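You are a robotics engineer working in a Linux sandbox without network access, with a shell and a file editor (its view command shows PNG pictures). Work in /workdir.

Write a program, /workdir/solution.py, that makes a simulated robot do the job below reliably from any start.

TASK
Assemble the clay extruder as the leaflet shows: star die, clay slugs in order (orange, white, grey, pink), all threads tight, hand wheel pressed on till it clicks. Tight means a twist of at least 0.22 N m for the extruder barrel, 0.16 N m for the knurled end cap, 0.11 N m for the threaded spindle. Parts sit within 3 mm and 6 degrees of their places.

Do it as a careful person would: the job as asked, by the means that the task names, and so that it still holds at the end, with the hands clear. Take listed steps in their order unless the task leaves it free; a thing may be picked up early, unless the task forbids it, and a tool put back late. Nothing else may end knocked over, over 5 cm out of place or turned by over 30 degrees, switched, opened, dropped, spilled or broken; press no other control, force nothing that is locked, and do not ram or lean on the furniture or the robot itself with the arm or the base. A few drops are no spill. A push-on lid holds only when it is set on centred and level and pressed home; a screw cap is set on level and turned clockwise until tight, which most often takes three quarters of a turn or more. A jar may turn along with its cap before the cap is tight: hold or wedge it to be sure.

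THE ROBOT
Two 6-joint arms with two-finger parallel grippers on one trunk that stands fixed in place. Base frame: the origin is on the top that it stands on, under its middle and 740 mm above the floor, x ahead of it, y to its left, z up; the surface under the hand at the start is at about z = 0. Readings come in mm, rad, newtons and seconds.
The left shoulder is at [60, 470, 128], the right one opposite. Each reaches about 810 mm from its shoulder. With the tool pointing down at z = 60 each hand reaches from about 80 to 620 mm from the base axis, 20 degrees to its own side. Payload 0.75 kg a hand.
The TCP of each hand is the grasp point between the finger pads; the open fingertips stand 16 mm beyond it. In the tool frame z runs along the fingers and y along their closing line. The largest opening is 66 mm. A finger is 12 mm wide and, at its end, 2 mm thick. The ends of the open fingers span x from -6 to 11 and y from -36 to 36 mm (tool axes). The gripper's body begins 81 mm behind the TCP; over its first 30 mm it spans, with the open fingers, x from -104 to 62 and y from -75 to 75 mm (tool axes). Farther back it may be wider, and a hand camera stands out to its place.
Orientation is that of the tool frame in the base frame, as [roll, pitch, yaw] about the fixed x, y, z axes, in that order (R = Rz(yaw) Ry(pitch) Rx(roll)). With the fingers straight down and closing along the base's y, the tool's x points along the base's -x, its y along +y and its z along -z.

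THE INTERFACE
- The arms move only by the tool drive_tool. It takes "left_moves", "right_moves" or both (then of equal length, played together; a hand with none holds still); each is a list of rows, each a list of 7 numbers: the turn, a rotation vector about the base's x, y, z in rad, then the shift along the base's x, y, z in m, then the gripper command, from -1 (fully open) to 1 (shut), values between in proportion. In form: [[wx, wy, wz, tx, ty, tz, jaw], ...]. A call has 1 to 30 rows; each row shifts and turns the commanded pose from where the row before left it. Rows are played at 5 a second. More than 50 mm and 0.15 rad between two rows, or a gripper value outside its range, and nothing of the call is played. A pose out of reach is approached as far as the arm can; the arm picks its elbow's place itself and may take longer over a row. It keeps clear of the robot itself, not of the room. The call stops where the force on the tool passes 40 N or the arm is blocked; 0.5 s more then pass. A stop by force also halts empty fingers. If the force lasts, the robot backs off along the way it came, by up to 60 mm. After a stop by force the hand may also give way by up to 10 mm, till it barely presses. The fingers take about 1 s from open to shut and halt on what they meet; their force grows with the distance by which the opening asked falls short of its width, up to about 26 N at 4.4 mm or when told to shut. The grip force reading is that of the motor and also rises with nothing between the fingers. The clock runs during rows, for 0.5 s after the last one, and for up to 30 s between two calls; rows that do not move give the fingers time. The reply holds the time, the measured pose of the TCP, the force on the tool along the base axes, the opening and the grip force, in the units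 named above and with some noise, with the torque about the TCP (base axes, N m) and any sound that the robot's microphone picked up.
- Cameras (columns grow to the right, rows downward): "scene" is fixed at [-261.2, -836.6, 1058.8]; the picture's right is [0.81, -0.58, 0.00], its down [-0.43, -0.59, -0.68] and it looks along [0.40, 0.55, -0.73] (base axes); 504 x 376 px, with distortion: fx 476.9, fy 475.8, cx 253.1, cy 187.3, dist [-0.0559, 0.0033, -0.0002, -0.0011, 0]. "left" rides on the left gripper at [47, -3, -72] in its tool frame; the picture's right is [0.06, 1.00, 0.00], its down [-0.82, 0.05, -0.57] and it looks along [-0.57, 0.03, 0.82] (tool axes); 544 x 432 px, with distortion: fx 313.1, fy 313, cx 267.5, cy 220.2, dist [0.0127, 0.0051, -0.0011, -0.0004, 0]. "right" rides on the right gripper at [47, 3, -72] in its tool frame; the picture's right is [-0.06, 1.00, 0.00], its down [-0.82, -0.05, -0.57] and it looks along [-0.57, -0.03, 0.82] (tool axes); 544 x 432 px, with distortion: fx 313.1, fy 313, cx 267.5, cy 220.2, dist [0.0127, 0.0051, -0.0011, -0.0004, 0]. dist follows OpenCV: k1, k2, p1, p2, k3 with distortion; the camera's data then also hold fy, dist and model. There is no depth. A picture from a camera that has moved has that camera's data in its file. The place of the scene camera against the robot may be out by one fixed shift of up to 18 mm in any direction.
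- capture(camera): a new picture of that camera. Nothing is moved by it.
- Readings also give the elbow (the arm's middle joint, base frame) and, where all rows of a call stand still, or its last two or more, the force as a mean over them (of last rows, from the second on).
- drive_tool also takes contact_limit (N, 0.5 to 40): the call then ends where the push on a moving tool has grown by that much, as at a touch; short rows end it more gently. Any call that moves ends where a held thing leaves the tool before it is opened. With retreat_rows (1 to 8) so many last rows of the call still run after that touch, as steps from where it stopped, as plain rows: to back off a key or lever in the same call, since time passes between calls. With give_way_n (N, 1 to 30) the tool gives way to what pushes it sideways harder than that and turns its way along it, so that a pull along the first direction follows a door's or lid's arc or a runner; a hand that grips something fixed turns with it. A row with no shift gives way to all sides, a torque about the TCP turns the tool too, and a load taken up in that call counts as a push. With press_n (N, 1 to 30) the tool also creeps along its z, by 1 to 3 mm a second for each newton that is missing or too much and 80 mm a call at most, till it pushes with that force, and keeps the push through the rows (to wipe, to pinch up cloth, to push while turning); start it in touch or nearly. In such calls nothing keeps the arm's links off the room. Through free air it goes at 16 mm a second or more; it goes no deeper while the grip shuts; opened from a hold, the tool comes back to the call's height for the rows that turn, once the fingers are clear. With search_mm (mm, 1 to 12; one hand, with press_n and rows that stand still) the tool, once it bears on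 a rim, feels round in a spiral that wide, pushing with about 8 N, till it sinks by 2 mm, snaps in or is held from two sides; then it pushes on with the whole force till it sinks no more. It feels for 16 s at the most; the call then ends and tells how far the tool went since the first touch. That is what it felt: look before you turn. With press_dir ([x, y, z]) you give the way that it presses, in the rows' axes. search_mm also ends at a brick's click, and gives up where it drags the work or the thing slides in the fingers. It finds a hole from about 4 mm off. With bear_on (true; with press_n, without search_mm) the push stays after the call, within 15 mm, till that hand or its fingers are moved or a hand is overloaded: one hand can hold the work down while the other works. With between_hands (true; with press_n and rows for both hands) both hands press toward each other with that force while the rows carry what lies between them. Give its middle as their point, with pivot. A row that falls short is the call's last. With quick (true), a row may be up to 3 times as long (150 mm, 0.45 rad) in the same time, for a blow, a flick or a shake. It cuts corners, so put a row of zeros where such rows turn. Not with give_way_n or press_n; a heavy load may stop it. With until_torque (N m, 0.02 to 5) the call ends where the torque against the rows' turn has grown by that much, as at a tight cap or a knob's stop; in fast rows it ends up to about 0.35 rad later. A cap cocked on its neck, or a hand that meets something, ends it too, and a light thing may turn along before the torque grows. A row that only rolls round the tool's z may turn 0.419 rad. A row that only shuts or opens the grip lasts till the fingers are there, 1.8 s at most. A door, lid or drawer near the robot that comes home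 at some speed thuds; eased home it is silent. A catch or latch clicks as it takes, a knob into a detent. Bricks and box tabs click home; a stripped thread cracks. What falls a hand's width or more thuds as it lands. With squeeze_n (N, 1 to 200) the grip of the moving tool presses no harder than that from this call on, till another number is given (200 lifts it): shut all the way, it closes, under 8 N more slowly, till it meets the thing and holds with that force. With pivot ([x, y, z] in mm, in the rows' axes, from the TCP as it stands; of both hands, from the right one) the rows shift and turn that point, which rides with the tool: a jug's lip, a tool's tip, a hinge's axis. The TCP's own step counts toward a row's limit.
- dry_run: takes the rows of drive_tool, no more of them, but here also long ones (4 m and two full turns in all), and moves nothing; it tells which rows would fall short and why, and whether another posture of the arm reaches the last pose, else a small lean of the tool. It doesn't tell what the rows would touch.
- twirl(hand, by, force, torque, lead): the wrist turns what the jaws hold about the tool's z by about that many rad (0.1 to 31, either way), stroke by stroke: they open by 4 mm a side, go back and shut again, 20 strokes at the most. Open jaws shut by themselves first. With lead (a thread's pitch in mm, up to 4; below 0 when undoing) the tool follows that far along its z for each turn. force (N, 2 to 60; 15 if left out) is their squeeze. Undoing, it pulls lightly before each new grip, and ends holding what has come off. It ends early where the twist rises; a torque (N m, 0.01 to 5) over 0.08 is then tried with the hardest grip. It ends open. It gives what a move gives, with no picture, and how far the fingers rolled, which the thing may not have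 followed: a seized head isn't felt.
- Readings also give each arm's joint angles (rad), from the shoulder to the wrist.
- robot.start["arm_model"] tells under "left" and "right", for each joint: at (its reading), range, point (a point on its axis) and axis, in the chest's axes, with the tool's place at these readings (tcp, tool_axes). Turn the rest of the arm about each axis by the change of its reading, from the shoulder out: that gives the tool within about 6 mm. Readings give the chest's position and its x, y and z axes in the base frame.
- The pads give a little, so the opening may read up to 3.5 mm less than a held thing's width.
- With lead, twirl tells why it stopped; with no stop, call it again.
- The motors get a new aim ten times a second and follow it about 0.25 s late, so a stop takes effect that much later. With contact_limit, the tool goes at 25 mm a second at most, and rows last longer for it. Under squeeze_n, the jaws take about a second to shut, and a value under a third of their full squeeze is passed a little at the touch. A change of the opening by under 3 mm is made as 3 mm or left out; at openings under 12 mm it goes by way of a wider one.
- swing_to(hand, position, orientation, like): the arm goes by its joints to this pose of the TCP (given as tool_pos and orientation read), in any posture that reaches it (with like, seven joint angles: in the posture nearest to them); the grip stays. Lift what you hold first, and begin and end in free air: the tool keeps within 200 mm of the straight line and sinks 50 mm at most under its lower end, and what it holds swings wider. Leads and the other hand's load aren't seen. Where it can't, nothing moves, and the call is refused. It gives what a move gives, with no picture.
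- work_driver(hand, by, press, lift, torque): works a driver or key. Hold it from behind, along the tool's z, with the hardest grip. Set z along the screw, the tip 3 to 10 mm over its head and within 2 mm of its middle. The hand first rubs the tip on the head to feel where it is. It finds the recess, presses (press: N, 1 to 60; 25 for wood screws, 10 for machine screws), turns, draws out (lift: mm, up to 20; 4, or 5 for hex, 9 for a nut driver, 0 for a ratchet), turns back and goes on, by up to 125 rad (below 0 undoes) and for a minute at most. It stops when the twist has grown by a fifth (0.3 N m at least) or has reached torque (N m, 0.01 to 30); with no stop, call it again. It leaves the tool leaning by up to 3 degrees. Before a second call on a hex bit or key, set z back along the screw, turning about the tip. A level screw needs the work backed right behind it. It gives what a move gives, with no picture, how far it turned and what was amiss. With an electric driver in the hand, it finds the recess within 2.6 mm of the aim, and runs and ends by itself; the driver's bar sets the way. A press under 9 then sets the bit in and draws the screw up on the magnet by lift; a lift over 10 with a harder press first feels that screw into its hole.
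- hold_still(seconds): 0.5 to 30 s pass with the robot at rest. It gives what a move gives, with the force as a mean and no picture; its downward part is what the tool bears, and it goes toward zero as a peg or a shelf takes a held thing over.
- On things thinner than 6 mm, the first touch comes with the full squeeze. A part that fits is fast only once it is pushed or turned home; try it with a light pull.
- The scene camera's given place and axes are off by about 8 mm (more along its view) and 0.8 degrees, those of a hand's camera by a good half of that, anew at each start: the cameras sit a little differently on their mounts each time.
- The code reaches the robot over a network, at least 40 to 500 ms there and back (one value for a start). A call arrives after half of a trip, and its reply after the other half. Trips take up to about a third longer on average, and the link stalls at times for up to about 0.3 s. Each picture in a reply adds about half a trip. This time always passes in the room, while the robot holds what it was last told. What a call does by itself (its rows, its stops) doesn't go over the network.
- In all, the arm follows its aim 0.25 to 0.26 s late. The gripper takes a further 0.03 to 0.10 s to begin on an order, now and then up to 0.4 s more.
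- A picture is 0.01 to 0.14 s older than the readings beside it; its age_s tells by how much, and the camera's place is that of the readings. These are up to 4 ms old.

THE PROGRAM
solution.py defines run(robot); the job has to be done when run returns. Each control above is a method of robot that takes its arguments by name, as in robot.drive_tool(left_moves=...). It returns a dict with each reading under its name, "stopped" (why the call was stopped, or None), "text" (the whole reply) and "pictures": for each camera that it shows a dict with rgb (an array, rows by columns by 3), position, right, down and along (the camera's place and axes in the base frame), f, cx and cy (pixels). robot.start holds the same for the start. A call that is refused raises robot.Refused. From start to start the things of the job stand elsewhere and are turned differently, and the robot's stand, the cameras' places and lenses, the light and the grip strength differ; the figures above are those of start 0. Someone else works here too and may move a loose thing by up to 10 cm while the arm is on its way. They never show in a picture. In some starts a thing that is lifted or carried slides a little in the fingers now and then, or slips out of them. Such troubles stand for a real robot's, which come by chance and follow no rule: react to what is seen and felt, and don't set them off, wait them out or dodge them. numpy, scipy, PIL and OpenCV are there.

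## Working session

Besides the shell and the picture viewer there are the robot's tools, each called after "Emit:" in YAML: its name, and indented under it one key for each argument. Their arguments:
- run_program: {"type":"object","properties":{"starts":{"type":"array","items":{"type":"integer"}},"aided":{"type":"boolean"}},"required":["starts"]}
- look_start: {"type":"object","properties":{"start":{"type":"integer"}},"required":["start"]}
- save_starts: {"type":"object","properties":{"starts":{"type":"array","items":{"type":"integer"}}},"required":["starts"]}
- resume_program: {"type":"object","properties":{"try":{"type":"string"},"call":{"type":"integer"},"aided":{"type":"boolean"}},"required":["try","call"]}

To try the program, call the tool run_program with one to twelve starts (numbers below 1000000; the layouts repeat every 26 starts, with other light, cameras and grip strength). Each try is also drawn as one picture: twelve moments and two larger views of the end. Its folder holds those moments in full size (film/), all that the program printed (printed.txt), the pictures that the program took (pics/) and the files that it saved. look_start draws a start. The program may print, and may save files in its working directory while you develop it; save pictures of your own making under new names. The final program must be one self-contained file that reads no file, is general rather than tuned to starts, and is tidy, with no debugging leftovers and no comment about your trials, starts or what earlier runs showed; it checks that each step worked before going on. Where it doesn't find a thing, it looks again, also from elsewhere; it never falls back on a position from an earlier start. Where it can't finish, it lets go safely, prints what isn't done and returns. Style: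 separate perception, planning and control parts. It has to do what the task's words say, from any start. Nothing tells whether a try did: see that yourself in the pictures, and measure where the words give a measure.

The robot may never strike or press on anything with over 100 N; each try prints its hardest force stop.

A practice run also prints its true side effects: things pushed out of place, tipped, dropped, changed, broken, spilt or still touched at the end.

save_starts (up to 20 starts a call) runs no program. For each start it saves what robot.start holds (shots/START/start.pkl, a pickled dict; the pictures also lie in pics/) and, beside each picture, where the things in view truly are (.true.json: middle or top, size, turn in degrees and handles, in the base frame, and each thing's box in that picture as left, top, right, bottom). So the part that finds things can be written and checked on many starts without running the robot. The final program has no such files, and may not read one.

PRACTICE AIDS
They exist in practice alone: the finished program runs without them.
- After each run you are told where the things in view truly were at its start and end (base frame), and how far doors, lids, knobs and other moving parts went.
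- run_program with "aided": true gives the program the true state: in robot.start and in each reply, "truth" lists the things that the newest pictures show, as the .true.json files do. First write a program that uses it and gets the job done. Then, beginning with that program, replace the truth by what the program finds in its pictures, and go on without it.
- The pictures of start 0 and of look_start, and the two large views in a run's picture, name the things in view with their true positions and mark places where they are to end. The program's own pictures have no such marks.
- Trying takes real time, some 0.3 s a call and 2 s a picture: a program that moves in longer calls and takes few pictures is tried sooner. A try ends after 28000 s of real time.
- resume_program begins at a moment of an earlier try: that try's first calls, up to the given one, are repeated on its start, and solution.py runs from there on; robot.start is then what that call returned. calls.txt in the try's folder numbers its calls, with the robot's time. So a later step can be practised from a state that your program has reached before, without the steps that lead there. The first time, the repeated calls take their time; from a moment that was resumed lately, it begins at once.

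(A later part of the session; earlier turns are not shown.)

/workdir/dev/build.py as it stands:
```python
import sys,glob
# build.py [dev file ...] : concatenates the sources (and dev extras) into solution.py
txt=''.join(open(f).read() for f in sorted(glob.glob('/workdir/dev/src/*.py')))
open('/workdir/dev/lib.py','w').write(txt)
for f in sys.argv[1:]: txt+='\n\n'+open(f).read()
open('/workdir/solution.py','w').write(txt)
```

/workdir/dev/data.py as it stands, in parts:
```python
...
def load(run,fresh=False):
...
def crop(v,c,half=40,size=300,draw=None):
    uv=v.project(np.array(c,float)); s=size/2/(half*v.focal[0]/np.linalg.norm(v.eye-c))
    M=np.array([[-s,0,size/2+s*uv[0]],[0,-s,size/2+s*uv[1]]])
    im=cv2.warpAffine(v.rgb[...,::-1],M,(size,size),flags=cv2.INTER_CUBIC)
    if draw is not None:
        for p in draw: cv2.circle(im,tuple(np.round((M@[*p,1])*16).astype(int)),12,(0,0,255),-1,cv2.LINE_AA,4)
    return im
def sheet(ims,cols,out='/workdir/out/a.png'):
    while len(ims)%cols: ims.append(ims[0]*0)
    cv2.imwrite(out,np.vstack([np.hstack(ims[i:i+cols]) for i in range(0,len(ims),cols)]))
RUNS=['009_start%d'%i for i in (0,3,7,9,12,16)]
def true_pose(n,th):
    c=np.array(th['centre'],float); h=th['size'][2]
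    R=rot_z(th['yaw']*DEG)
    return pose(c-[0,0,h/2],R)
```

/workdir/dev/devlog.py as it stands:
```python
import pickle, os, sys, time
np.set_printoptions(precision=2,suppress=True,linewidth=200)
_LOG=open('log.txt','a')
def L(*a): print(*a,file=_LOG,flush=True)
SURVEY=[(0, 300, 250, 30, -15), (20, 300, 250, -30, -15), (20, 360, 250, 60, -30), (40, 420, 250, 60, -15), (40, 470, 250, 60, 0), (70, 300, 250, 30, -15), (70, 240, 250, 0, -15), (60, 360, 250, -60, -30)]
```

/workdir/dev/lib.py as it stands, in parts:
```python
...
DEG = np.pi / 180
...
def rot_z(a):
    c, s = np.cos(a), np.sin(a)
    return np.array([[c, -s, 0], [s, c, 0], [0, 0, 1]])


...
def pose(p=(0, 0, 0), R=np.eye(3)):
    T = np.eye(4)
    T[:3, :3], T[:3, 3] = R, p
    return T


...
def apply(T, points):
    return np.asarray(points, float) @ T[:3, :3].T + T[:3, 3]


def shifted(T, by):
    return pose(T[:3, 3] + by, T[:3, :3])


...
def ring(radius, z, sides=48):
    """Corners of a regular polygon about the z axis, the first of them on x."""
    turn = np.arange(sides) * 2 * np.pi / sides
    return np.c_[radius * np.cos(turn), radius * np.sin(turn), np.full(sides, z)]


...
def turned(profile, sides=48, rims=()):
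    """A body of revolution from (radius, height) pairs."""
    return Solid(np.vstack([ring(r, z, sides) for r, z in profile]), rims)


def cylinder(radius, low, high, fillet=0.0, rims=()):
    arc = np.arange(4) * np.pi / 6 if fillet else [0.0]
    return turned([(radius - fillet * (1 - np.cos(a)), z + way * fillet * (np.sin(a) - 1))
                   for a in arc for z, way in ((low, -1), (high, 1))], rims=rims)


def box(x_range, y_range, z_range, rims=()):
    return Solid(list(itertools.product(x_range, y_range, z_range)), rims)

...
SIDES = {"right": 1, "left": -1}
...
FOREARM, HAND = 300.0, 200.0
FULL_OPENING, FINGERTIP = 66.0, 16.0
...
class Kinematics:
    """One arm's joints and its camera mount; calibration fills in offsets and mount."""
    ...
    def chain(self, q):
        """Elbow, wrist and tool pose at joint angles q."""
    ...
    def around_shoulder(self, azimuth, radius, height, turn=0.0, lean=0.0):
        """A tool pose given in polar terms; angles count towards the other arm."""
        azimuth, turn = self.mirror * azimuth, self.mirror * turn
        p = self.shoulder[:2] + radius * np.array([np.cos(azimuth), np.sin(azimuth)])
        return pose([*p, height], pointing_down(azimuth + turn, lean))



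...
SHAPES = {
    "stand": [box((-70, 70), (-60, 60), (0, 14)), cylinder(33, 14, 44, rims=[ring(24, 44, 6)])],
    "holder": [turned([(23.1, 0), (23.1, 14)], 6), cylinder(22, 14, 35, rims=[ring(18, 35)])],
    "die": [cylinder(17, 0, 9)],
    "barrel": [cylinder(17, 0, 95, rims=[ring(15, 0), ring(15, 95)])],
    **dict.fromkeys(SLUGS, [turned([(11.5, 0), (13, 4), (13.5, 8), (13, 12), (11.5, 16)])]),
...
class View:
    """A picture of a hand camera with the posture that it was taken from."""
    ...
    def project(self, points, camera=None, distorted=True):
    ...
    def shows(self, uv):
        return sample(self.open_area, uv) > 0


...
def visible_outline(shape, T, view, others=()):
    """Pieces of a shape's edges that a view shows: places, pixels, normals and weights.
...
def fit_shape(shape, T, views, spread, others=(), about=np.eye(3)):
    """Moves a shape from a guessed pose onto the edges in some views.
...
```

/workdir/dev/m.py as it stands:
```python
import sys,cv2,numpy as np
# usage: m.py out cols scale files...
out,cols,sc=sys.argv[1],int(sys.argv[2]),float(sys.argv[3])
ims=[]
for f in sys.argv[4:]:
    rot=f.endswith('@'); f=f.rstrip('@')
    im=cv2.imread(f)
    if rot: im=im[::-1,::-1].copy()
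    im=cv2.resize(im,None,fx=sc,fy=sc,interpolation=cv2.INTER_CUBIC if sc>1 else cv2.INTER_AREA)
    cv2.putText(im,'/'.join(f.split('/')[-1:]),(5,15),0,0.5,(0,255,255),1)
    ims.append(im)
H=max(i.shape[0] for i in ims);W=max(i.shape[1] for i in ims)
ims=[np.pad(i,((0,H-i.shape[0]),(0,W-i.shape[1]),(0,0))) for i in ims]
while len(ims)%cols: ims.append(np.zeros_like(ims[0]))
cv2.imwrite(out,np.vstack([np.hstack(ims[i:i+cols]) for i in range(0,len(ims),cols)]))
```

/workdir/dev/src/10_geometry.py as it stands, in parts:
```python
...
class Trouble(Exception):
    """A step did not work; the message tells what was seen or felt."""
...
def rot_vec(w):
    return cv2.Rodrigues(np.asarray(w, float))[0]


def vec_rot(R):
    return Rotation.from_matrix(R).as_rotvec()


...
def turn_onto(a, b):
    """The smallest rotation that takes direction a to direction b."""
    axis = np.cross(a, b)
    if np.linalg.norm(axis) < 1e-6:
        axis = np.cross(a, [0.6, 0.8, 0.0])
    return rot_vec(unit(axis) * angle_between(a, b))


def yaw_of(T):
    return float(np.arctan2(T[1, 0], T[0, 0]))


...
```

```bash
cd /workdir; cat > dev/geo.py <<'E'
import sys; sys.path.insert(0,'/workdir/dev')
from data import *
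def lying(th,L):
    # unknown sense: try later
    return None
M={
'stand':(lambda p:[box((-p[0],p[0]),(-p[1]+p[6],p[1]+p[6]),(0,p[2])),cylinder(p[3],p[2],p[4],rims=[ring(p[5],p[4],6)])],[70,60,14,33,44,24,0]),
'holder':(lambda p:[turned([(p[0],0),(p[0],p[1])],6),cylinder(p[2],p[1],p[3],rims=[ring(p[4],p[3])])],[23.1,14,22,35,18]),
'die':(lambda p:[cylinder(p[0],0,p[1])],[17,9]),
'slug':(lambda p:[turned([(p[0],0),(p[1],p[3]/4),(p[2],p[3]/2),(p[1],p[3]*.75),(p[0],p[3])])],[11.5,13,13.5,16]),
'piston':(lambda p:[cylinder(p[0],0,p[1])],[14,18]),
'cap':(lambda p:[turned([(p[0],0),(p[0],p[1]-1.5),(p[3],p[1])],rims=[ring(p[2],p[1])])],[22,23,6,21]),
'wheel':(lambda p:[turned([(p[0],0),(p[0],p[1]),(p[2],p[3]),(5,19)])],[27,12,20,17]),
'block':(lambda p:[box((-p[0],p[0]),(-p[0],p[0]),(0,p[1]),rims=[ring(p[2],p[1])])],[40,45,5.5]),
}
if __name__=='__main__':
  Ds=[load(r) for r in RUNS]
  for name in sys.argv[1:]:
    f,p=M[name]; p=np.array(p,float); cases=[]
    for D in Ds:
        b=D['truth']['block']; Tb=true_pose('block',b); sh=fit_shape(SHAPES['block'],Tb,D['views'][:8],(7,7,0,0,0,2))[0][:3,3]-Tb[:3,3]
        for n in (['white','pink'] if name=='slug' else [name]):
            th=D['truth'].get(n)
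            if not th or th['tilt'] or n not in D['close']: continue
            T=shifted(true_pose(n,th),sh); T[2,3]=th['foot_top_z'][0]; k=D['close'][n][0].kin
            V=D['close'][n]+sorted([v for v in D['views'] if v.kin is k and v.shows(v.project(T[None,:3,3]))[0]],key=lambda v:np.linalg.norm(v.eye-T[:3,3]))[:3]
            best=max((fit_shape(f(p),T@pose(R=rot_z(a*DEG)),V,(4,4,0,0,0,3*(name in('stand','holder','block')))) for a in ((0,30) if name=='holder' else (0,))),key=lambda r:r[1])
            cases.append([best[0],V])
    def score(p,keep=False):
        s=f(p); tot=0
        for c in cases:
            T,sc=fit_shape(s,c[0],c[1],(.3,.3,0.1,0,0,.3*(name in('stand','holder','block')))); tot+=sc
            if keep: c[0]=pose([*T[:2,3],c[0][2,3]],T[:3,:3])
        return tot/len(cases)
    for step in (2,1,0.5,0.25):
        cur=score(p,True)
        for i in range(len(p)):
            for sg in (1,-1):
                moved=False
                while True:
                    q=p.copy(); q[i]+=sg*step; s=score(q)
                    if s<=cur: break
                    p,cur,moved=q,s,True
                if moved: break
    print(name,p,round(cur,2),flush=True)
    ims=[]
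    for T,V in cases[:4]:
        v=V[0]; c=apply(T,[0,0,f(p)[-1].corners[:,2].max()/2]); ims.append(crop(v,c,np.abs(f(p)[0].corners[:,:2]).max()*1.5,400,visible_outline(f(p),T,v)[1]))
    sheet(ims,4,f'/workdir/out/geo_{name}.png')
E
time (OMP_NUM_THREADS=1 python3 dev/geo.py stand slug cap > /tmp/g1 & OMP_NUM_THREADS=1 python3 dev/geo.py holder die piston wheel block > /tmp/g2; wait); cat /tmp/g1 /tmp/g2; python3 dev/m.py out/a.png 1 1 out/geo_{stand,holder,slug,wheel}.png
```

```text
stand [69.   58.25 14.5  32.   44.   21.   -0.5 ] 0.48
slug [12.75 14.25 11.5  15.25] 0.65
cap [22.   22.25  5.75 20.  ] 0.73
holder [13.6  16.   21.5  35.   18.75] 0.74
die [16.   8.5] 0.75
piston [13. 19.] 0.71
wheel [27.   13.25 22.   17.  ] 0.8
block [39.75 44.    5.25] 0.86
real	0m24.993s
user	0m40.908s
sys	0m3.839s
```

View /workdir/out/a.png

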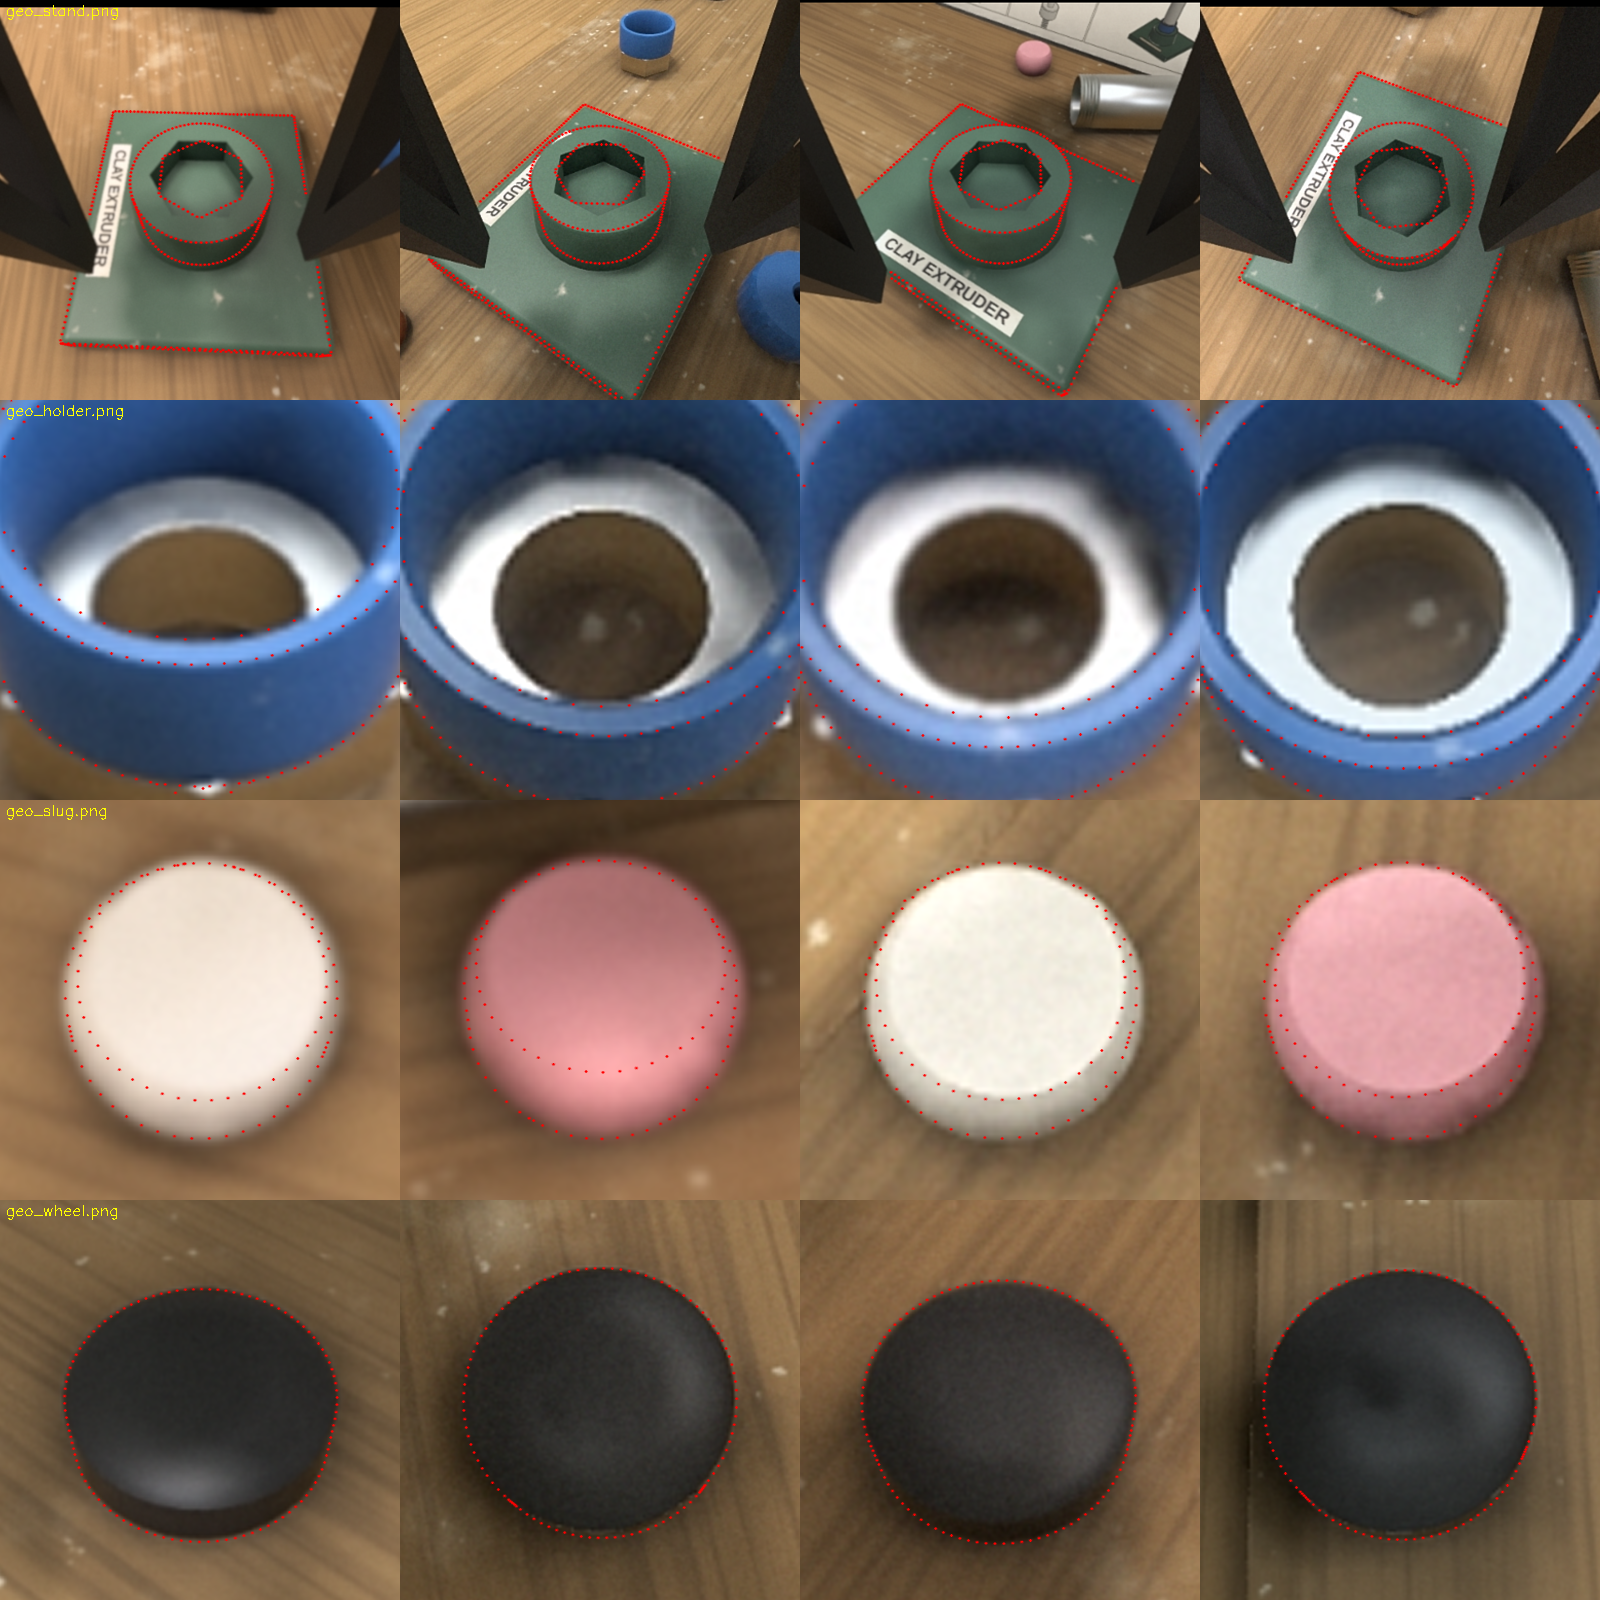

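```bash
cd /workdir; python3 - <<'E'
s=open('dev/geo.py').read()
s=s.replace("rims=[ring(p[5],p[4],6)])],[70,60,14,33,44,24,0]","rims=[ring(p[5],p[4],6)@rot_z(np.pi/6)])],[69,59,12,32,44,24,0]")
open('dev/geo.py','w').write(s)
E
OMP_NUM_THREADS=1 python3 dev/geo.py stand
cat > dev/src/70_arm.py <<'E'


# ======================================================================================
# Control: one arm
# ======================================================================================

# How far a joint's aim must lead it, at least, before friction lets it go.
DEAD_BAND = np.array([0.21, 0.40, 0.26, 0.075, 0.075, 0.2]) * DEG


class Arm:
    """Moves one arm in calibrated coordinates and makes up for its joints' friction."""

    def __init__(self, robot, side):
        self.robot, self.side = robot, side
        self.kin = Kinematics(side, robot.start)
        self.jaw = -1.0
        self.lead = np.zeros(6)  # where each joint's aim lies within its dead band
        self.take(robot.start)

    def take(self, reply):
        self.reply = reply
        R = Rotation.from_euler("xyz", reply[self.side + "_orientation"]).as_matrix()
        read = np.delete(reply[self.side + "_joint angles"], 2)
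        from_pose = self.kin.joints(pose(reply[self.side + "_tool_pos"], R))
        agree = from_pose is not None and np.abs(from_pose - read).max() < 0.02
        self.read_joints = from_pose if agree else read
        return reply

    @property
    def joints(self):
        return self.read_joints + self.kin.offsets

    @property
    def tool(self):
        return self.kin.tool(self.joints)

    @property
    def opening(self):
        return self.reply[self.side + "_gripper_width"]

    @property
    def force(self):
        return np.array(self.reply[self.side + "_force"])

    def send(self, rows, **options):
        rows = [[*map(float, row), float(self.jaw)] for row in rows]
        return self.take(self.robot.drive_tool(**{self.side + "_moves": rows}, **options))

    def still(self, count=1, **options):
        return self.send(np.zeros((count, 6)), **options)

    def grip(self, opening, **options):
        self.jaw = 1 - 2 * min(opening, FULL_OPENING) / FULL_OPENING
        return self.still(2, **options)

    def play(self, moves, rest=0, **options):
        """Plays a row for each joint move (all counted from here), then rest rows that stand still."""
        moves = np.vstack([np.zeros(6), moves])
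        poses = [self.kin.tool(q) for q in self.read_joints + self.lead + moves]
        rows = [[*vec_rot(b[:3, :3] @ a[:3, :3].T), *(b[:3, 3] - a[:3, 3]) / 1000]
                for a, b in zip(poses, poses[1:])] + [np.zeros(6)] * rest
        for step in np.diff(moves, axis=0):
            self.lead = np.clip(self.lead + step, -DEAD_BAND, DEAD_BAND)
        for i in range(0, len(rows), 30):
            if self.send(rows[i:i + 30], **options)["stopped"]:
                break
        return self.reply["stopped"]

    def follow(self, path, pace=45.0, rest=0, **options):
        """Runs along a list of postures, starting and ending gently; pace is mm a row."""
        corners = np.array([self.joints, *path])
        dense = [corners[0]]
        for a, b in zip(corners, corners[1:]):
            dense.extend(np.linspace(a, b, 2 + int(np.abs(b - a).max() / 0.03))[1:])
        poses = np.array([self.kin.tool(q) for q in dense])
        shifts = np.linalg.norm(np.diff(poses[:, :3, 3], axis=0), axis=1)
        turns = np.linalg.norm(vec_rot(poses[1:, :3, :3] @ poses[:-1, :3, :3].transpose(0, 2, 1)), axis=1)
        effort = np.r_[0, np.cumsum(np.maximum(shifts / pace, turns / 0.135) + 1e-9)]
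        steps = np.arange(int(effort[-1]) + 3)
        speeds = np.minimum(1, 0.45 * (1 + np.minimum(steps, steps[::-1])))
        marks = np.cumsum(speeds) / speeds.sum() * effort[-1]
        moves = np.array([np.interp(marks, effort, q) for q in np.transpose(dense)]).T - corners[0]
        lead, leads = self.lead, []
        for step in np.diff(moves, axis=0, prepend=0):
            lead = np.clip(lead + step * 6, -DEAD_BAND, DEAD_BAND)
            leads.append(lead - self.lead)
        return self.play(moves + leads, rest, **options)

    def posture(self, T):
        q = self.kin.joints(T)
        if q is None or np.any(q < self.kin.limits[:, 0]) or np.any(q > self.kin.limits[:, 1]):
            raise Trouble(f"the {self.side} arm cannot reach {np.round(T[:3, 3])}")
        return q

    def glide(self, T, pace=20.0, **options):
        """Moves in a straight line."""
        return self.follow([self.posture(step) for step in between(self.tool, T, 15.0)], pace, **options)

    def nudge(self, step):
        before = self.read_joints
        move = np.where(step != 0, step + DEAD_BAND * np.sign(step) - self.lead, 0)
        self.play(np.linspace(0, move, 3 + int(np.abs(move).max() / 0.02))[1:])
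        stuck = (step != 0) & ((self.read_joints - before) * np.sign(step) < 0.25 * np.abs(step))
        self.lead[stuck] *= 0.6

    def settle(self, T, within=1.0, beyond=0.0, height=1.5):
        """Brings the point that lies so far beyond the TCP to its place in T.

        The big joints stick, so they are only moved while they are well off; the wrist does the rest.
        """
        goal, point = self.posture(T), np.array([0, 0, beyond])
        for attempt in range(9):
            q, now = self.joints, self.tool
            miss = (apply(T, point) - apply(now, point)) @ T[:3, :3]
            off = (self.kin.chain(goal)[1] - self.kin.chain(q)[1]) @ T[:3, :3]
            rough = attempt < 5 and (np.hypot(*off[:2]) > 2 + within or abs(off[2]) > height)
            if not rough and np.hypot(*miss[:2]) < within and abs(goal[5] - q[5]) < (1 + within) * DEG:
                break
            step = np.zeros(6)
            step[:3] = rough * (goal - q)[:3] * (np.abs(goal - q)[:3] > 0.1 * DEG)
            wrist = self.kin.chain(q + step)[1]
            swing = turn_onto(T[:3, 2], apply(T, point) - wrist)
            step[3:] = self.posture(pose(wrist + HAND * swing @ T[:3, 2], swing @ T[:3, :3]))[3:] - q[3:]
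            step[3:] *= np.abs(step[3:]) > np.array([0.12 * within, 0.12 * within, 0.4]) * DEG
            self.nudge(step)

    def look(self):
        picture = self.robot.capture(camera=self.side)["pictures"][self.side]
        return View(picture, self.kin, self.read_joints, self.opening)
E
python3 - <<'E'
s=open('/workdir/dev/src/10_geometry.py').read()
s=s.replace('''def yaw_of(T):''','''def between(a, b, step):
    """Poses along the straight way from a (left out) to b, about step mm apart."""
    shift, turn = b[:3, 3] - a[:3, 3], vec_rot(b[:3, :3] @ a[:3, :3].T)
    count = 1 + int(max(np.linalg.norm(shift), 150 * np.linalg.norm(turn)) / step)
    return [pose(a[:3, 3] + t * shift, rot_vec(t * turn) @ a[:3, :3]) for t in np.arange(1, count + 1) / count]


def yaw_of(T):''')
open('/workdir/dev/src/10_geometry.py','w').write(s)
E
cat > dev/e3.py <<'E'
def run(robot):
    arms={s:Arm(robot,s) for s in SIDES}
    for a in arms.values(): a.follow([a.posture(a.kin.around_shoulder(0,280,260))])
    a=arms['right']; rng=np.random.default_rng(0)
    on=a.nudge
    def nd(step):
        on(step); es.append(a.tool[:3,3]-T[:3,3])
    a.nudge=nd
    for i in range(6):
        T=a.kin.around_shoulder(rng.uniform(20,60)*DEG,rng.uniform(330,450),rng.uniform(130,220),rng.uniform(-1,1))
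        a.follow([a.posture(T)]); L('long',a.tool[:3,3]-T[:3,3])
        for dz in (-30,-8,-5,20):
            T=shifted(T,[0,0,dz]); a.glide(T); es=[a.tool[:3,3]-T[:3,3]]
            a.settle(T,0.3)
            L(dz,*[np.round(e,1) for e in es],np.degrees(vec_rot(a.tool[:3,:3]@T[:3,:3].T)))
E
python3 dev/build.py dev/devlog.py dev/e3.py
```

```text
stand [69.   58.25 14.5  32.   44.   23.5  -0.75] 0.57
```

Emit:
run_program:
  starts: [0,3]
  aided: true

```text
start 0: the program ran to its end; ended at 194 s after 177 calls; force stops 0; side effects: none; picture: runs/010_start0/film.png
truly, at the start (base frame, mm): cast extruder stand middle [300.0, -148.0, 31.0], turned -98.0 degrees; six-sided die holder middle [240.0, 126.0, 27.0], turned -90.0 degrees; star die middle [141.0, 134.0, 9.0], turned 88.0 degrees; orange clay slug middle [144.0, -110.0, 13.0], turned -38.0 degrees; white clay slug middle [195.0, -402.0, 17.0], turned 18.0 degrees; grey clay slug middle [99.0, -22.0, 8.0], turned -73.0 degrees; pink clay slug middle [458.0, -50.0, 17.0], turned -152.0 degrees; extruder piston middle [281.0, -404.0, 18.0], turned 66.0 degrees; extruder barrel middle [342.0, 75.0, 26.0], turned 73.0 degrees; knurled end cap middle [436.0, -115.0, 21.0], turned -55.0 degrees; threaded spindle middle [397.0, -413.0, 20.0], turned -68.0 degrees; hand wheel middle [396.0, 279.0, 19.0], turned -14.0 degrees; extruder ware board middle [320.0, -35.0, 5.0], turned -90.0 degrees; spindle block middle [389.0, -305.0, 32.0], turned -90.0 degrees; clay extruder leaflet middle [594.0, -50.0, 133.0], turned -90.0 degrees; sealed red paint pot middle [616.0, -477.0, 31.0], turned -78.0 degrees
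truly, at the end (base frame, mm): cast extruder stand middle [300.0, -148.0, 31.0], turned -98.0 degrees; six-sided die holder middle [240.0, 126.0, 27.0], turned -90.0 degrees; star die middle [141.0, 134.0, 9.0], turned 88.0 degrees; orange clay slug middle [144.0, -110.0, 13.0], turned -38.0 degrees; white clay slug middle [195.0, -402.0, 17.0], turned 18.0 degrees; grey clay slug middle [99.0, -22.0, 8.0], turned -73.0 degrees; pink clay slug middle [458.0, -50.0, 17.0], turned -152.0 degrees; extruder piston middle [281.0, -404.0, 18.0], turned 66.0 degrees; extruder barrel middle [342.0, 75.0, 26.0], turned 73.0 degrees; knurled end cap middle [436.0, -115.0, 21.0], turned -55.0 degrees; threaded spindle middle [397.0, -413.0, 20.0], turned -68.0 degrees; hand wheel middle [396.0, 279.0, 19.0], turned -14.0 degrees; spindle block middle [389.0, -305.0, 32.0], turned -90.0 degrees; sealed green paint pot middle [641.0, -397.0, 31.0], turned -78.0 degrees; sealed red paint pot middle [616.0, -477.0, 31.0], turned -78.0 degrees; square die middle [241.0, 291.0, 14.0], turned -90.0 degrees

start 3: the program ran to its end; ended at 213 s after 179 calls; force stops 0; side effects: none; picture: runs/010_start3/film.png
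truly, at the start (base frame, mm): cast extruder stand middle [351.0, 0.0, 31.0], turned -90.0 degrees; six-sided die holder middle [291.0, 160.0, 27.0], turned -90.0 degrees; star die middle [235.0, 294.0, 14.0], turned 85.0 degrees; orange clay slug middle [297.0, -108.0, 17.0], turned -175.0 degrees; white clay slug middle [221.0, -77.0, 17.0], turned 49.0 degrees; grey clay slug middle [208.0, -262.0, 17.0], turned -169.0 degrees; pink clay slug middle [371.0, -130.0, 17.0], turned 77.0 degrees; extruder piston middle [327.0, -287.0, 18.0], turned 103.0 degrees; extruder barrel middle [439.0, 105.0, 26.0], turned 8.0 degrees; knurled end cap middle [452.0, 5.0, 21.0], turned 93.0 degrees; threaded spindle middle [379.0, -306.0, 20.0], turned -92.0 degrees; hand wheel middle [448.0, 221.0, 19.0], turned -113.0 degrees; extruder ware board middle [371.0, 0.0, 5.0], turned -90.0 degrees; spindle block middle [441.0, -270.0, 32.0], turned -90.0 degrees; clay extruder leaflet middle [644.0, 0.0, 133.0], turned -90.0 degrees; square die middle [291.0, 325.0, 14.0], turned -90.0 degrees
truly, at the end (base frame, mm): cast extruder stand middle [351.0, 0.0, 31.0], turned -90.0 degrees; six-sided die holder middle [291.0, 160.0, 27.0], turned -90.0 degrees; star die middle [235.0, 294.0, 14.0], turned 85.0 degrees; orange clay slug middle [297.0, -108.0, 17.0], turned -175.0 degrees; white clay slug middle [221.0, -77.0, 17.0], turned 49.0 degrees; grey clay slug middle [208.0, -262.0, 17.0], turned -169.0 degrees; pink clay slug middle [371.0, -130.0, 17.0], turned 77.0 degrees; extruder piston middle [327.0, -287.0, 18.0], turned 103.0 degrees; extruder barrel middle [439.0, 105.0, 26.0], turned 8.0 degrees; knurled end cap middle [452.0, 5.0, 21.0], turned 93.0 degrees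; threaded spindle middle [379.0, -306.0, 20.0], turned -92.0 degrees; hand wheel middle [448.0, 221.0, 19.0], turned -113.0 degrees; spindle block middle [441.0, -270.0, 32.0], turned -90.0 degrees; square die middle [291.0, 325.0, 14.0], turned -90.0 degrees; sealed red paint pot middle [666.0, -427.0, 31.0], turned -78.0 degrees; sealed green paint pot middle [691.0, -347.0, 31.0], turned -78.0 degrees
```

```bash
cd /workdir; cat runs/010_start0/log.txt; head -15 runs/010_start3/log.txt
```

```text
long [-2.69 -3.07 -2.79]
-30 [0.6 1.4 1. ] [ 0.3 -0.5 -0.1] [ 0.2 -0.7 -0.2] [ 0.  -1.2 -0.3] [-1.4  0.3 -0.4] [ 0.4  0.8 -1.6] [ 1.1  0.2 -1.6] [-2.  -0.5 -1.7] [ 0.3  0.5 -1.6] [ 0.5 -0.5 -1.7] [-0.32  0.05  0.15]
-8 [1.4 0.5 2.3] [-1.6 -0.3 -1.4] [-0.5 -0.4 -1.7] [-0.2 -0.8 -1.3] [ 0.7  0.4 -0.3] [0.  1.  0.2] [-0.3 -0.1  0.2] [ 0.12  0.15 -0.19]
-5 [1.9 1.2 2. ] [-0.3 -0.1  0.2] [-0.24 -0.19  0.03]
20 [-1.2 -1.1 -3.2] [-0.3  0.1  0.3] [-0.2  0.2  0.6] [0.02 0.23 0.09]
long [ 1.72  0.65 -1.1 ]
-30 [ 1.2  0.2 -0.5] [-0.2  0.4 -1.1] [-0.9 -0.2 -1.1] [ 0.3 -0.7 -1. ] [-1.2 -0.  -1. ] [ 1.1  1.7 -0.9] [-0.7 -0.4 -1.2] [-0.8 -0.5 -1.1] [ 0.5  1.3 -1. ] [ 1.3 -0.5 -1. ] [-0.12 -0.89  0.04]
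-8 [-1.1  0.1  2.4] [ 0.4 -0.8 -0.9] [ 0.4 -0.8 -1.3] [ 0.4  1.6 -1.5] [-0.1 -0.8 -1.3] [-0.9 -0.4 -1.1] [ 0.8  0.4 -1.4] [-1.2 -0.  -1.4] [-1.3 -0.1 -1.3] [ 1.2  1.1 -1.3] [ 0.19 -0.54 -0.13]
-5 [-0.5  0.9  2.4] [ 0.2 -0.9  0.8] [ 0.4 -0.5  0.1] [-0.4  0.8 -0.4] [-0.2 -0.3 -0.7] [ 0.  -0.5 -0.8] [ 0.  -0.5 -1. ] [ 0.2  1.8 -1.2] [ 0.7  0.2 -1.3] [ 0.  -1.  -1.6] [-0.19 -0.06 -0.53]
20 [-0.2  1.6 -1.5] [1.1 1.4 0.6] [-0.2 -0.6  1.4] [-0.1 -0.5  1.4] [-0.1 -0.5  1.5] [0.3 0.3 0.3] [ 0.2 -0.  -0.4] [ 0.21 -0.13  0.16]
long [-2.74  0.67  1.17]
-30 [ 0.3  0.3 -1.8] [-0.  -0.2 -2.2] [-0.4 -0.6 -0.1] [0.1 0.5 1.4] [0.2 0.5 1.7] [0.1 0.2 0.5] [ 0.34  0.03 -0.1 ]
-8 [ 0.4 -0.8  1.4] [ 0.3 -0.8  1.2] [-1.1 -0.6  1.1] [-0.4 -0.3  1.1] [-0.4 -0.2  1.1] [0.3 0.2 0.8] [0.3 0.3 0.7] [0.6 0.6 0.7] [0.2 1.1 1. ] [-0.8 -0.7  0.8] [ 0.02 -0.01 -0.27]
-5 [1.3 1.7 4.4] [-0.4 -0.  -0.1] [-0.8 -0.2 -1.2] [-0.2 -0.2 -2.6] [ 0.1 -0.1 -2.6] [ 1.4 -0.8  1.7] [ 0.3 -0.2  4.4] [ 0.2 -0.3  4.6] [-0.1  0.1  4.9] [ 0.42  0.12 -0.1 ]
20 [-0.4  0.5 -3.1] [ 0.6 -0.1 -0.1] [0.3 0.6 0.2] [-0.7  0.1  1.5] [0.2 0.6 3.2] [ 0.3  0.6 -1.3] [-0.   0.2 -1.7] [-0.08 -0.16 -0.15]
long [ 1.46 -0.35  4.53]
-30 [-1.3 -1.9  1. ] [-0.9 -1.6 -1.8] [0.4 0.9 0.7] [0.5 1.3 0.8] [-0.2 -0.4  0.6] [0.2 0.3 0.7] [-0.45  0.16  0.27]
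-8 [-0.1  0.1 -0.1] [-0.05 -0.14  0.15]
-5 [0.2 0.4 1.2] [-0.8 -1.  -0.2] [-0.5 -0.5 -0.6] [-0.1  0.4 -1.8] [ 1.4 -0.1  0. ] [-1.1  1.4  1.2] [-0.9 -0.3  1.6] [1.3 0.3 1.9] [-0.   0.9  2.4] [ 0.6 -0.7  2.9] [-0.04 -0.55  0.21]
20 [-0.9 -1.3 -3.6] [-0.4  0.2  0.7] [1.3 0.1 3. ] [0.9 1.  0.2] [-0.3  1.3 -0.1] [-2.  -0.5 -0.2] [ 0.3 -1.2 -0.1] [-0.4  0.3  0.1] [-0.4  0.4  0.1] [ 1.4  0.5 -0.1] [-0.03 -0.61  0.09]
long [-2.91 -0.76 -2.97]
-30 [1.8 0.3 3.4] [ 1.1 -0.7 -0.5] [-0.4  0.  -2.2] [-1.   0.  -1.7] [0.5 0.4 0.4] [0.3 0.  0.6] [ 0.1  -0.06 -0.26]
-8 [0.1 0.  3.1] [0.2 0.  0.1] [ 0.35 -0.22 -0.03]
-5 [ 0.2 -0.2  0. ] [-0.35  0.21  0.03]
20 [-0.6 -1.2 -4.6] [0.6 0.7 1.2] [0.5 0.5 2.2] [-0.   0.4  1.5] [-0.4  0.   1.3] [-0.4 -0.4 -0.1] [-0.5 -0.5 -0.5] [ 0.5  1.  -1.2] [ 0.8 -0.9 -1.2] [-0.4 -0.3 -1.2] [-0.11  0.06 -0.37]
long [1.28 3.35 1.44]
-30 [-1.3 -0.9  1.2] [-1.5 -1.6 -2.3] [ 0.9  0.  -0.9] [ 1.   0.1 -0.7] [-0.8 -0.2 -0.4] [0.7 0.3 0.7] [0.8 0.5 0.8] [-0.7  0.   0.7] [-0.4  0.5  1.2] [ 0.1 -0.2  1.2] [-0.59  0.42 -0.09]
-8 [0.5 0.6 0.7] [ 0.1  0.2 -0.5] [-0.02 -0.01  0.02]
-5 [-0.9 -0.8  0.6] [-0.  -0.9  0.4] [-0.  -1.   0.3] [-0.6  0.3  0.4] [ 1.7  0.5 -0.1] [-0.5 -0.4 -0.2] [-0.3 -0.3 -0.3] [-0.4 -0.3 -0.4] [-0.4 -0.2 -0.4] [-0.3 -0.2 -0.4] [ 0.43 -0.03 -0.09]
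20 [ 1.   0.8 -0.1] [0.9 0.7 1.7] [1.3 0.2 1.8] [-0.4 -0.1  0.1] [-0.6  0.5 -0.8] [-0.6  0.7 -2.1] [ 0.5 -1.  -1.9] [ 0.7  0.9 -2.5] [-0.1 -0.6 -2.6] [ 0.5 -0.3 -2.7] [-0.52 -0.04  0.08]
long [-1.89 -2.27 -3.49]
-30 [-0.3  0.5  0.2] [-0.7 -0.3 -0.9] [-0.8 -0.4 -1.5] [ 0.6 -0.7 -1.9] [-0.3  0.2 -1.4] [-0.2  0.  -1.2] [-0.09  0.02 -0.08]
-8 [1.5 0.5 3.6] [ 0.9  0.2 -0.1] [-0.6 -0.5 -1.9] [-0.4 -1.5 -0.3] [0.2 0.6 0.7] [0.  0.4 0.9] [0.1 0.5 1.1] [0.  0.5 1.3] [ 0.5 -1.2  1.5] [0.7 0.9 1.8] [ 0.   -0.12  0.21]
-5 [-1.1 -0.5  0.6] [ 0.1  0.  -1.2] [ 0.07 -0.13 -0.37]
20 [-1.8 -1.9 -4.5] [ 0.1 -0.1  1.1] [-0.01  0.12  0.15]
long [2.52 1.65 0.6 ]
-30 [-0.6  1.9 -0.7] [0.  0.7 0. ] [ 0.9 -0.9 -0.3] [ 0.8 -1.  -0.3] [ 0.1  0.6 -0.4] [-0.7 -0.2 -0.2] [ 0.   0.4 -0.3] [ 0.7 -1.1 -0.1] [-1.   0.2 -0.1] [1.2 0.2 0.1] [0.49 0.11 0.39]
-8 [-0.6  0.3  2.3] [-0.1  0.6  0.2] [-1.3 -0.9 -2. ] [ 0.9 -0.5 -1.9] [-0.1  0.6 -0.8] [-0.1  0.8 -0.4] [-0.3  0.2  0.1] [-0.3  0.3  0.4] [ 0.6 -1.5  0.7] [1. 1. 1.] [ 0.02 -0.51 -0.24]
-5 [-1.4 -0.2 -0.2] [-1.5 -0.3 -0.4] [-0.2 -0.1 -0.7] [ 0.16 -0.36  0.16]
20 [ 1.2 -0.  -0.6] [ 0.9 -0.   0.1] [0.5 0.5 1.9] [-1.  -0.5 -0.2] [-1.  -0.4  0. ] [0.9 0.5 0. ] [-0.4  0.3  0.2] [-0.4 -1.3  0. ] [0.8 1.  0.3] [-1.  -1.2  0.5] [ 0.04  0.49 -0.13]
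long [ 2.06  2.77 -0.13]
-30 [ 0.6  0.1 -0.7] [-0.1 -0.4 -1.1] [-0.2 -0.4 -1. ] [ 0.6  0.8 -1.5] [-1.6 -0.9 -1.7] [ 0.2  0.6 -0.1] [0.7 0.1 0.7] [-0.4  0.1  1.2] [-0.6 -0.   1.5] [0.5 0.2 2.9] [ 0.06 -0.55  0.14]
-8 [0.7 1.1 4. ] [-0.5 -0.  -0.1] [ 0.4 -1.2 -1.5] [ 0.3 -1.7 -1. ] [ 0.1  1.1 -0.9] [ 0.2  0.2 -0.9] [ 0.13  0.14 -0.27]
-5 [-0.7  1.3 -0.9] [-1.5 -0.4 -1.6] [ 0.4 -0.   1.3] [0.9 0.3 1.7] [ 0.7  0.3 -2.2] [-1.3 -1.2 -2.3] [ 0.2  0.4 -0. ] [ 1.2 -0.5  1.2] [-0.   0.8  1. ] [ 1.1 -0.1  1.1] [ 0.07  0.16 -0.09]
20 [-0.8  1.1 -1.5] [-0.3  1.6  1. ] [ 0.1 -1.5  1.1] [-0.  -0.   1.1] [ 0.32 -0.27 -0.04]
```

```bash
cd /workdir; cat > dev/e3.py <<'E'
def run(robot):
    arms={s:Arm(robot,s) for s in SIDES}
    for a in arms.values(): a.follow([a.posture(a.kin.around_shoulder(0,280,260))])
    a=arms['right']; rng=np.random.default_rng(0)
    T=a.kin.around_shoulder(.9,410,200); a.follow([a.posture(T)]); T=shifted(T,[0,0,-30]); a.glide(T)
    q0=a.joints
    for i in range(6): a.still(1); L('still',np.degrees(a.joints-q0))
    for j in (4,3):
        c=0
        for st in [.1]*6+[-.1]*10+[.05]*10+[-.3,.3,-.3,.3,-.2,.2,-.5,.5]:
            m=np.zeros(6); m[j]=st*DEG; c+=st; a.play([m/2,m]); L(j,round(c,2),np.degrees(a.joints-q0))
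        q0=a.joints
E
python3 dev/build.py dev/devlog.py dev/e3.py
```

```text
(no output)
```

Emit:
run_program:
  starts: [0]
  aided: true

```text
start 0: the program ran to its end; ended at 81 s after 78 calls; force stops 0; side effects: none; picture: runs/011_start0/film.png
truly, at the start (base frame, mm): cast extruder stand middle [300.0, -148.0, 31.0], turned -98.0 degrees; six-sided die holder middle [240.0, 126.0, 27.0], turned -90.0 degrees; star die middle [141.0, 134.0, 9.0], turned 88.0 degrees; orange clay slug middle [144.0, -110.0, 13.0], turned -38.0 degrees; white clay slug middle [195.0, -402.0, 17.0], turned 18.0 degrees; grey clay slug middle [99.0, -22.0, 8.0], turned -73.0 degrees; pink clay slug middle [458.0, -50.0, 17.0], turned -152.0 degrees; extruder piston middle [281.0, -404.0, 18.0], turned 66.0 degrees; extruder barrel middle [342.0, 75.0, 26.0], turned 73.0 degrees; knurled end cap middle [436.0, -115.0, 21.0], turned -55.0 degrees; threaded spindle middle [397.0, -413.0, 20.0], turned -68.0 degrees; hand wheel middle [396.0, 279.0, 19.0], turned -14.0 degrees; extruder ware board middle [320.0, -35.0, 5.0], turned -90.0 degrees; spindle block middle [389.0, -305.0, 32.0], turned -90.0 degrees; clay extruder leaflet middle [594.0, -50.0, 133.0], turned -90.0 degrees; sealed red paint pot middle [616.0, -477.0, 31.0], turned -78.0 degrees
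truly, at the end (base frame, mm): cast extruder stand middle [300.0, -148.0, 31.0], turned -98.0 degrees; six-sided die holder middle [240.0, 126.0, 27.0], turned -90.0 degrees; star die middle [141.0, 134.0, 9.0], turned 88.0 degrees; orange clay slug middle [144.0, -110.0, 13.0], turned -38.0 degrees; white clay slug middle [195.0, -402.0, 17.0], turned 18.0 degrees; grey clay slug middle [99.0, -22.0, 8.0], turned -73.0 degrees; pink clay slug middle [458.0, -50.0, 17.0], turned -152.0 degrees; extruder piston middle [281.0, -404.0, 18.0], turned 66.0 degrees; extruder barrel middle [342.0, 75.0, 26.0], turned 73.0 degrees; knurled end cap middle [436.0, -115.0, 21.0], turned -55.0 degrees; threaded spindle middle [397.0, -413.0, 20.0], turned -68.0 degrees; hand wheel middle [396.0, 279.0, 19.0], turned -14.0 degrees; extruder ware board middle [320.0, -35.0, 5.0], turned -90.0 degrees; spindle block middle [389.0, -305.0, 32.0], turned -90.0 degrees; clay extruder leaflet middle [594.0, -50.0, 133.0], turned -90.0 degrees; square die middle [241.0, 291.0, 14.0], turned -90.0 degrees
```

```bash
cd /workdir; cat runs/011_start0/log.txt
```

```text
still [ 0.03  0.08  0.14  0.   -0.22  0.03]
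still [ 0.03  0.05  0.19  0.   -0.25  0.03]
still [ 0.03  0.06  0.21  0.   -0.27  0.03]
still [ 0.04  0.05  0.24  0.   -0.29  0.04]
still [ 0.05  0.04  0.27  0.   -0.31  0.05]
still [ 0.05  0.08  0.24 -0.   -0.26 -0.06]
4 0.1 [ 0.08  0.07  0.26 -0.   -0.28 -0.03]
4 0.2 [ 0.09  0.07  0.31 -0.   -0.32 -0.02]
4 0.3 [ 0.1   0.19  0.14  0.01  0.3  -0.07]
4 0.4 [ 0.1   0.2   0.15  0.01  0.28 -0.07]
4 0.5 [ 0.11  0.18  0.17  0.01  0.28 -0.06]
4 0.6 [ 0.12  0.18  0.22  0.01  0.23 -0.05]
4 0.5 [ 0.13  0.17  0.25  0.01  0.21 -0.04]
4 0.4 [ 0.13  0.14  0.3   0.01  0.18 -0.04]
4 0.3 [ 0.08  0.19  0.27  0.01  0.22 -0.09]
4 0.2 [ 0.08  0.19  0.27  0.01  0.22 -0.09]
4 0.1 [ 0.12  0.21  0.25 -0.05  0.23 -0.16]
4 0.0 [ 0.14  0.14  0.36  0.01 -0.22 -0.15]
4 -0.1 [ 0.14  0.16  0.34  0.01 -0.21 -0.14]
4 -0.2 [ 0.15  0.17  0.32  0.01 -0.21 -0.14]
4 -0.3 [ 0.15  0.17  0.32  0.01 -0.21 -0.14]
4 -0.4 [ 0.17  0.23  0.27 -0.05 -0.62 -0.11]
4 -0.35 [ 0.18  0.23  0.3  -0.05 -0.64 -0.1 ]
4 -0.3 [ 0.16  0.21  0.44  0.07 -0.65 -0.14]
4 -0.25 [ 0.15  0.2   0.47  0.07 -0.67 -0.15]
4 -0.2 [ 0.16  0.19  0.49  0.07 -0.68 -0.14]
4 -0.15 [ 0.17  0.24  0.44  0.07 -0.45 -0.13]
4 -0.1 [ 0.14  0.29  0.37  0.07 -0.43 -0.15]
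4 -0.05 [ 0.14  0.29  0.37  0.07 -0.43 -0.15]
4 -0.0 [ 0.15  0.28  0.4   0.07 -0.45 -0.14]
4 0.05 [ 0.16  0.29  0.39  0.07 -0.28 -0.13]
4 0.1 [ 0.18  0.22  0.5   0.07 -0.32 -0.12]
4 -0.2 [ 0.18  0.2   0.55  0.07 -0.35 -0.11]
4 0.1 [ 0.18  0.2   0.55  0.07 -0.35 -0.11]
4 -0.2 [ 0.18  0.2   0.57  0.07 -0.37 -0.11]
4 0.1 [ 0.19  0.19  0.58  0.07 -0.37 -0.1 ]
4 -0.1 [ 0.19  0.23  0.54  0.07 -0.25 -0.11]
4 0.1 [ 0.19  0.23  0.54  0.07 -0.25 -0.11]
4 -0.4 [ 0.2   0.19  0.61  0.07 -0.51 -0.1 ]
4 0.1 [ 0.19  0.19  0.6   0.07 -0.39 -0.1 ]
3 0.1 [ 0.    0.05 -0.05 -0.    0.12  0.  ]
3 0.2 [ 0.01  0.04 -0.04 -0.    0.11  0.01]
3 0.3 [ 0.01  0.02 -0.06  0.41  0.33  0.07]
3 0.4 [ 0.02  0.   -0.04  0.41  0.32  0.08]
3 0.5 [ 0.02  0.   -0.04  0.41  0.32  0.08]
3 0.6 [ 0.01 -0.01 -0.02  0.41  0.32  0.07]
3 0.5 [ 0.02  0.   -0.04  0.41  0.32  0.08]
3 0.4 [ 0.03 -0.01 -0.02  0.41  0.32  0.09]
3 0.3 [ 0.02 -0.02 -0.    0.41  0.31  0.08]
3 0.2 [ 0.02 -0.02 -0.    0.41  0.31  0.08]
3 0.1 [ 0.02 -0.02  0.01  0.4   0.3  -0.15]
3 0.0 [ 0.03  0.04 -0.03  0.11  0.11 -0.1 ]
3 -0.1 [ 0.02  0.05 -0.04  0.11  0.1  -0.11]
3 -0.2 [ 0.03  0.04 -0.    0.11  0.07 -0.1 ]
3 -0.3 [ 0.02  0.03  0.02  0.11  0.07 -0.11]
3 -0.4 [-0.01 -0.06  0.14 -0.19  0.09 -0.16]
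3 -0.35 [-0.01 -0.03  0.1  -0.19  0.33 -0.21]
3 -0.3 [-0.   -0.01  0.05 -0.19  0.19 -0.21]
3 -0.25 [-0.   -0.    0.07 -0.19  0.17 -0.21]
3 -0.2 [-0.   -0.    0.07 -0.19  0.17 -0.21]
3 -0.15 [-0.01 -0.04  0.12 -0.19  0.1  -0.09]
3 -0.1 [ 0.01 -0.04  0.11 -0.19  0.1  -0.07]
3 -0.05 [ 0.01 -0.04  0.11 -0.19  0.1  -0.07]
3 -0.0 [ 0.04  0.01  0.04 -0.19  0.23 -0.05]
3 0.05 [ 0.11 -0.05  0.13 -0.18  0.09  0.03]
3 0.1 [ 0.2  -0.02  0.08  0.18  0.18  0.18]
3 -0.2 [0.21 0.01 0.03 0.18 0.08 0.19]
3 0.1 [ 0.2  -0.    0.06  0.18  0.05  0.18]
3 -0.2 [ 0.2  -0.    0.06  0.18  0.05  0.18]
3 0.1 [ 0.2  -0.01  0.05  0.18  0.07  0.18]
3 -0.1 [ 0.2  -0.01  0.05  0.18  0.07  0.18]
3 0.1 [ 0.2  -0.01  0.05  0.18  0.07  0.18]
3 -0.4 [ 0.16 -0.04  0.11 -0.06  0.21 -0.12]
3 0.1 [ 0.15  0.02  0.03 -0.06  0.12 -0.13]
```

```bash
cd /workdir; cat > dev/e3.py <<'E'
def run(robot):
    arms={s:Arm(robot,s) for s in SIDES}
    for a in arms.values(): a.follow([a.posture(a.kin.around_shoulder(0,280,260))])
    a=arms['right']; rng=np.random.default_rng(0)
    T=a.kin.around_shoulder(.9,410,200); a.follow([a.posture(T)]); T=shifted(T,[0,0,-30]); a.glide(T)
    q0=a.joints
    for j,w in ((4,3),(3,1.5),(0,3),(1,3),(2,3)):
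        c=0; W=np.array([0,0,0,0,0,w*DEG]); o=[]
        for st in ([.1]*4+[-.1]*6+[.2,-.2] if j>2 else [.15]*5+[-.15]*11):
            m=np.zeros(6); m[j]=st*DEG; c+=st; a.play([m+W,m]); L(j,round(c,2),np.degrees(a.joints-q0),np.degrees(np.delete(a.reply['right_joint angles'],2)-q0)[1:3])
        q0=a.joints
E
python3 dev/build.py dev/devlog.py dev/e3.py
```

```text
(no output)
```

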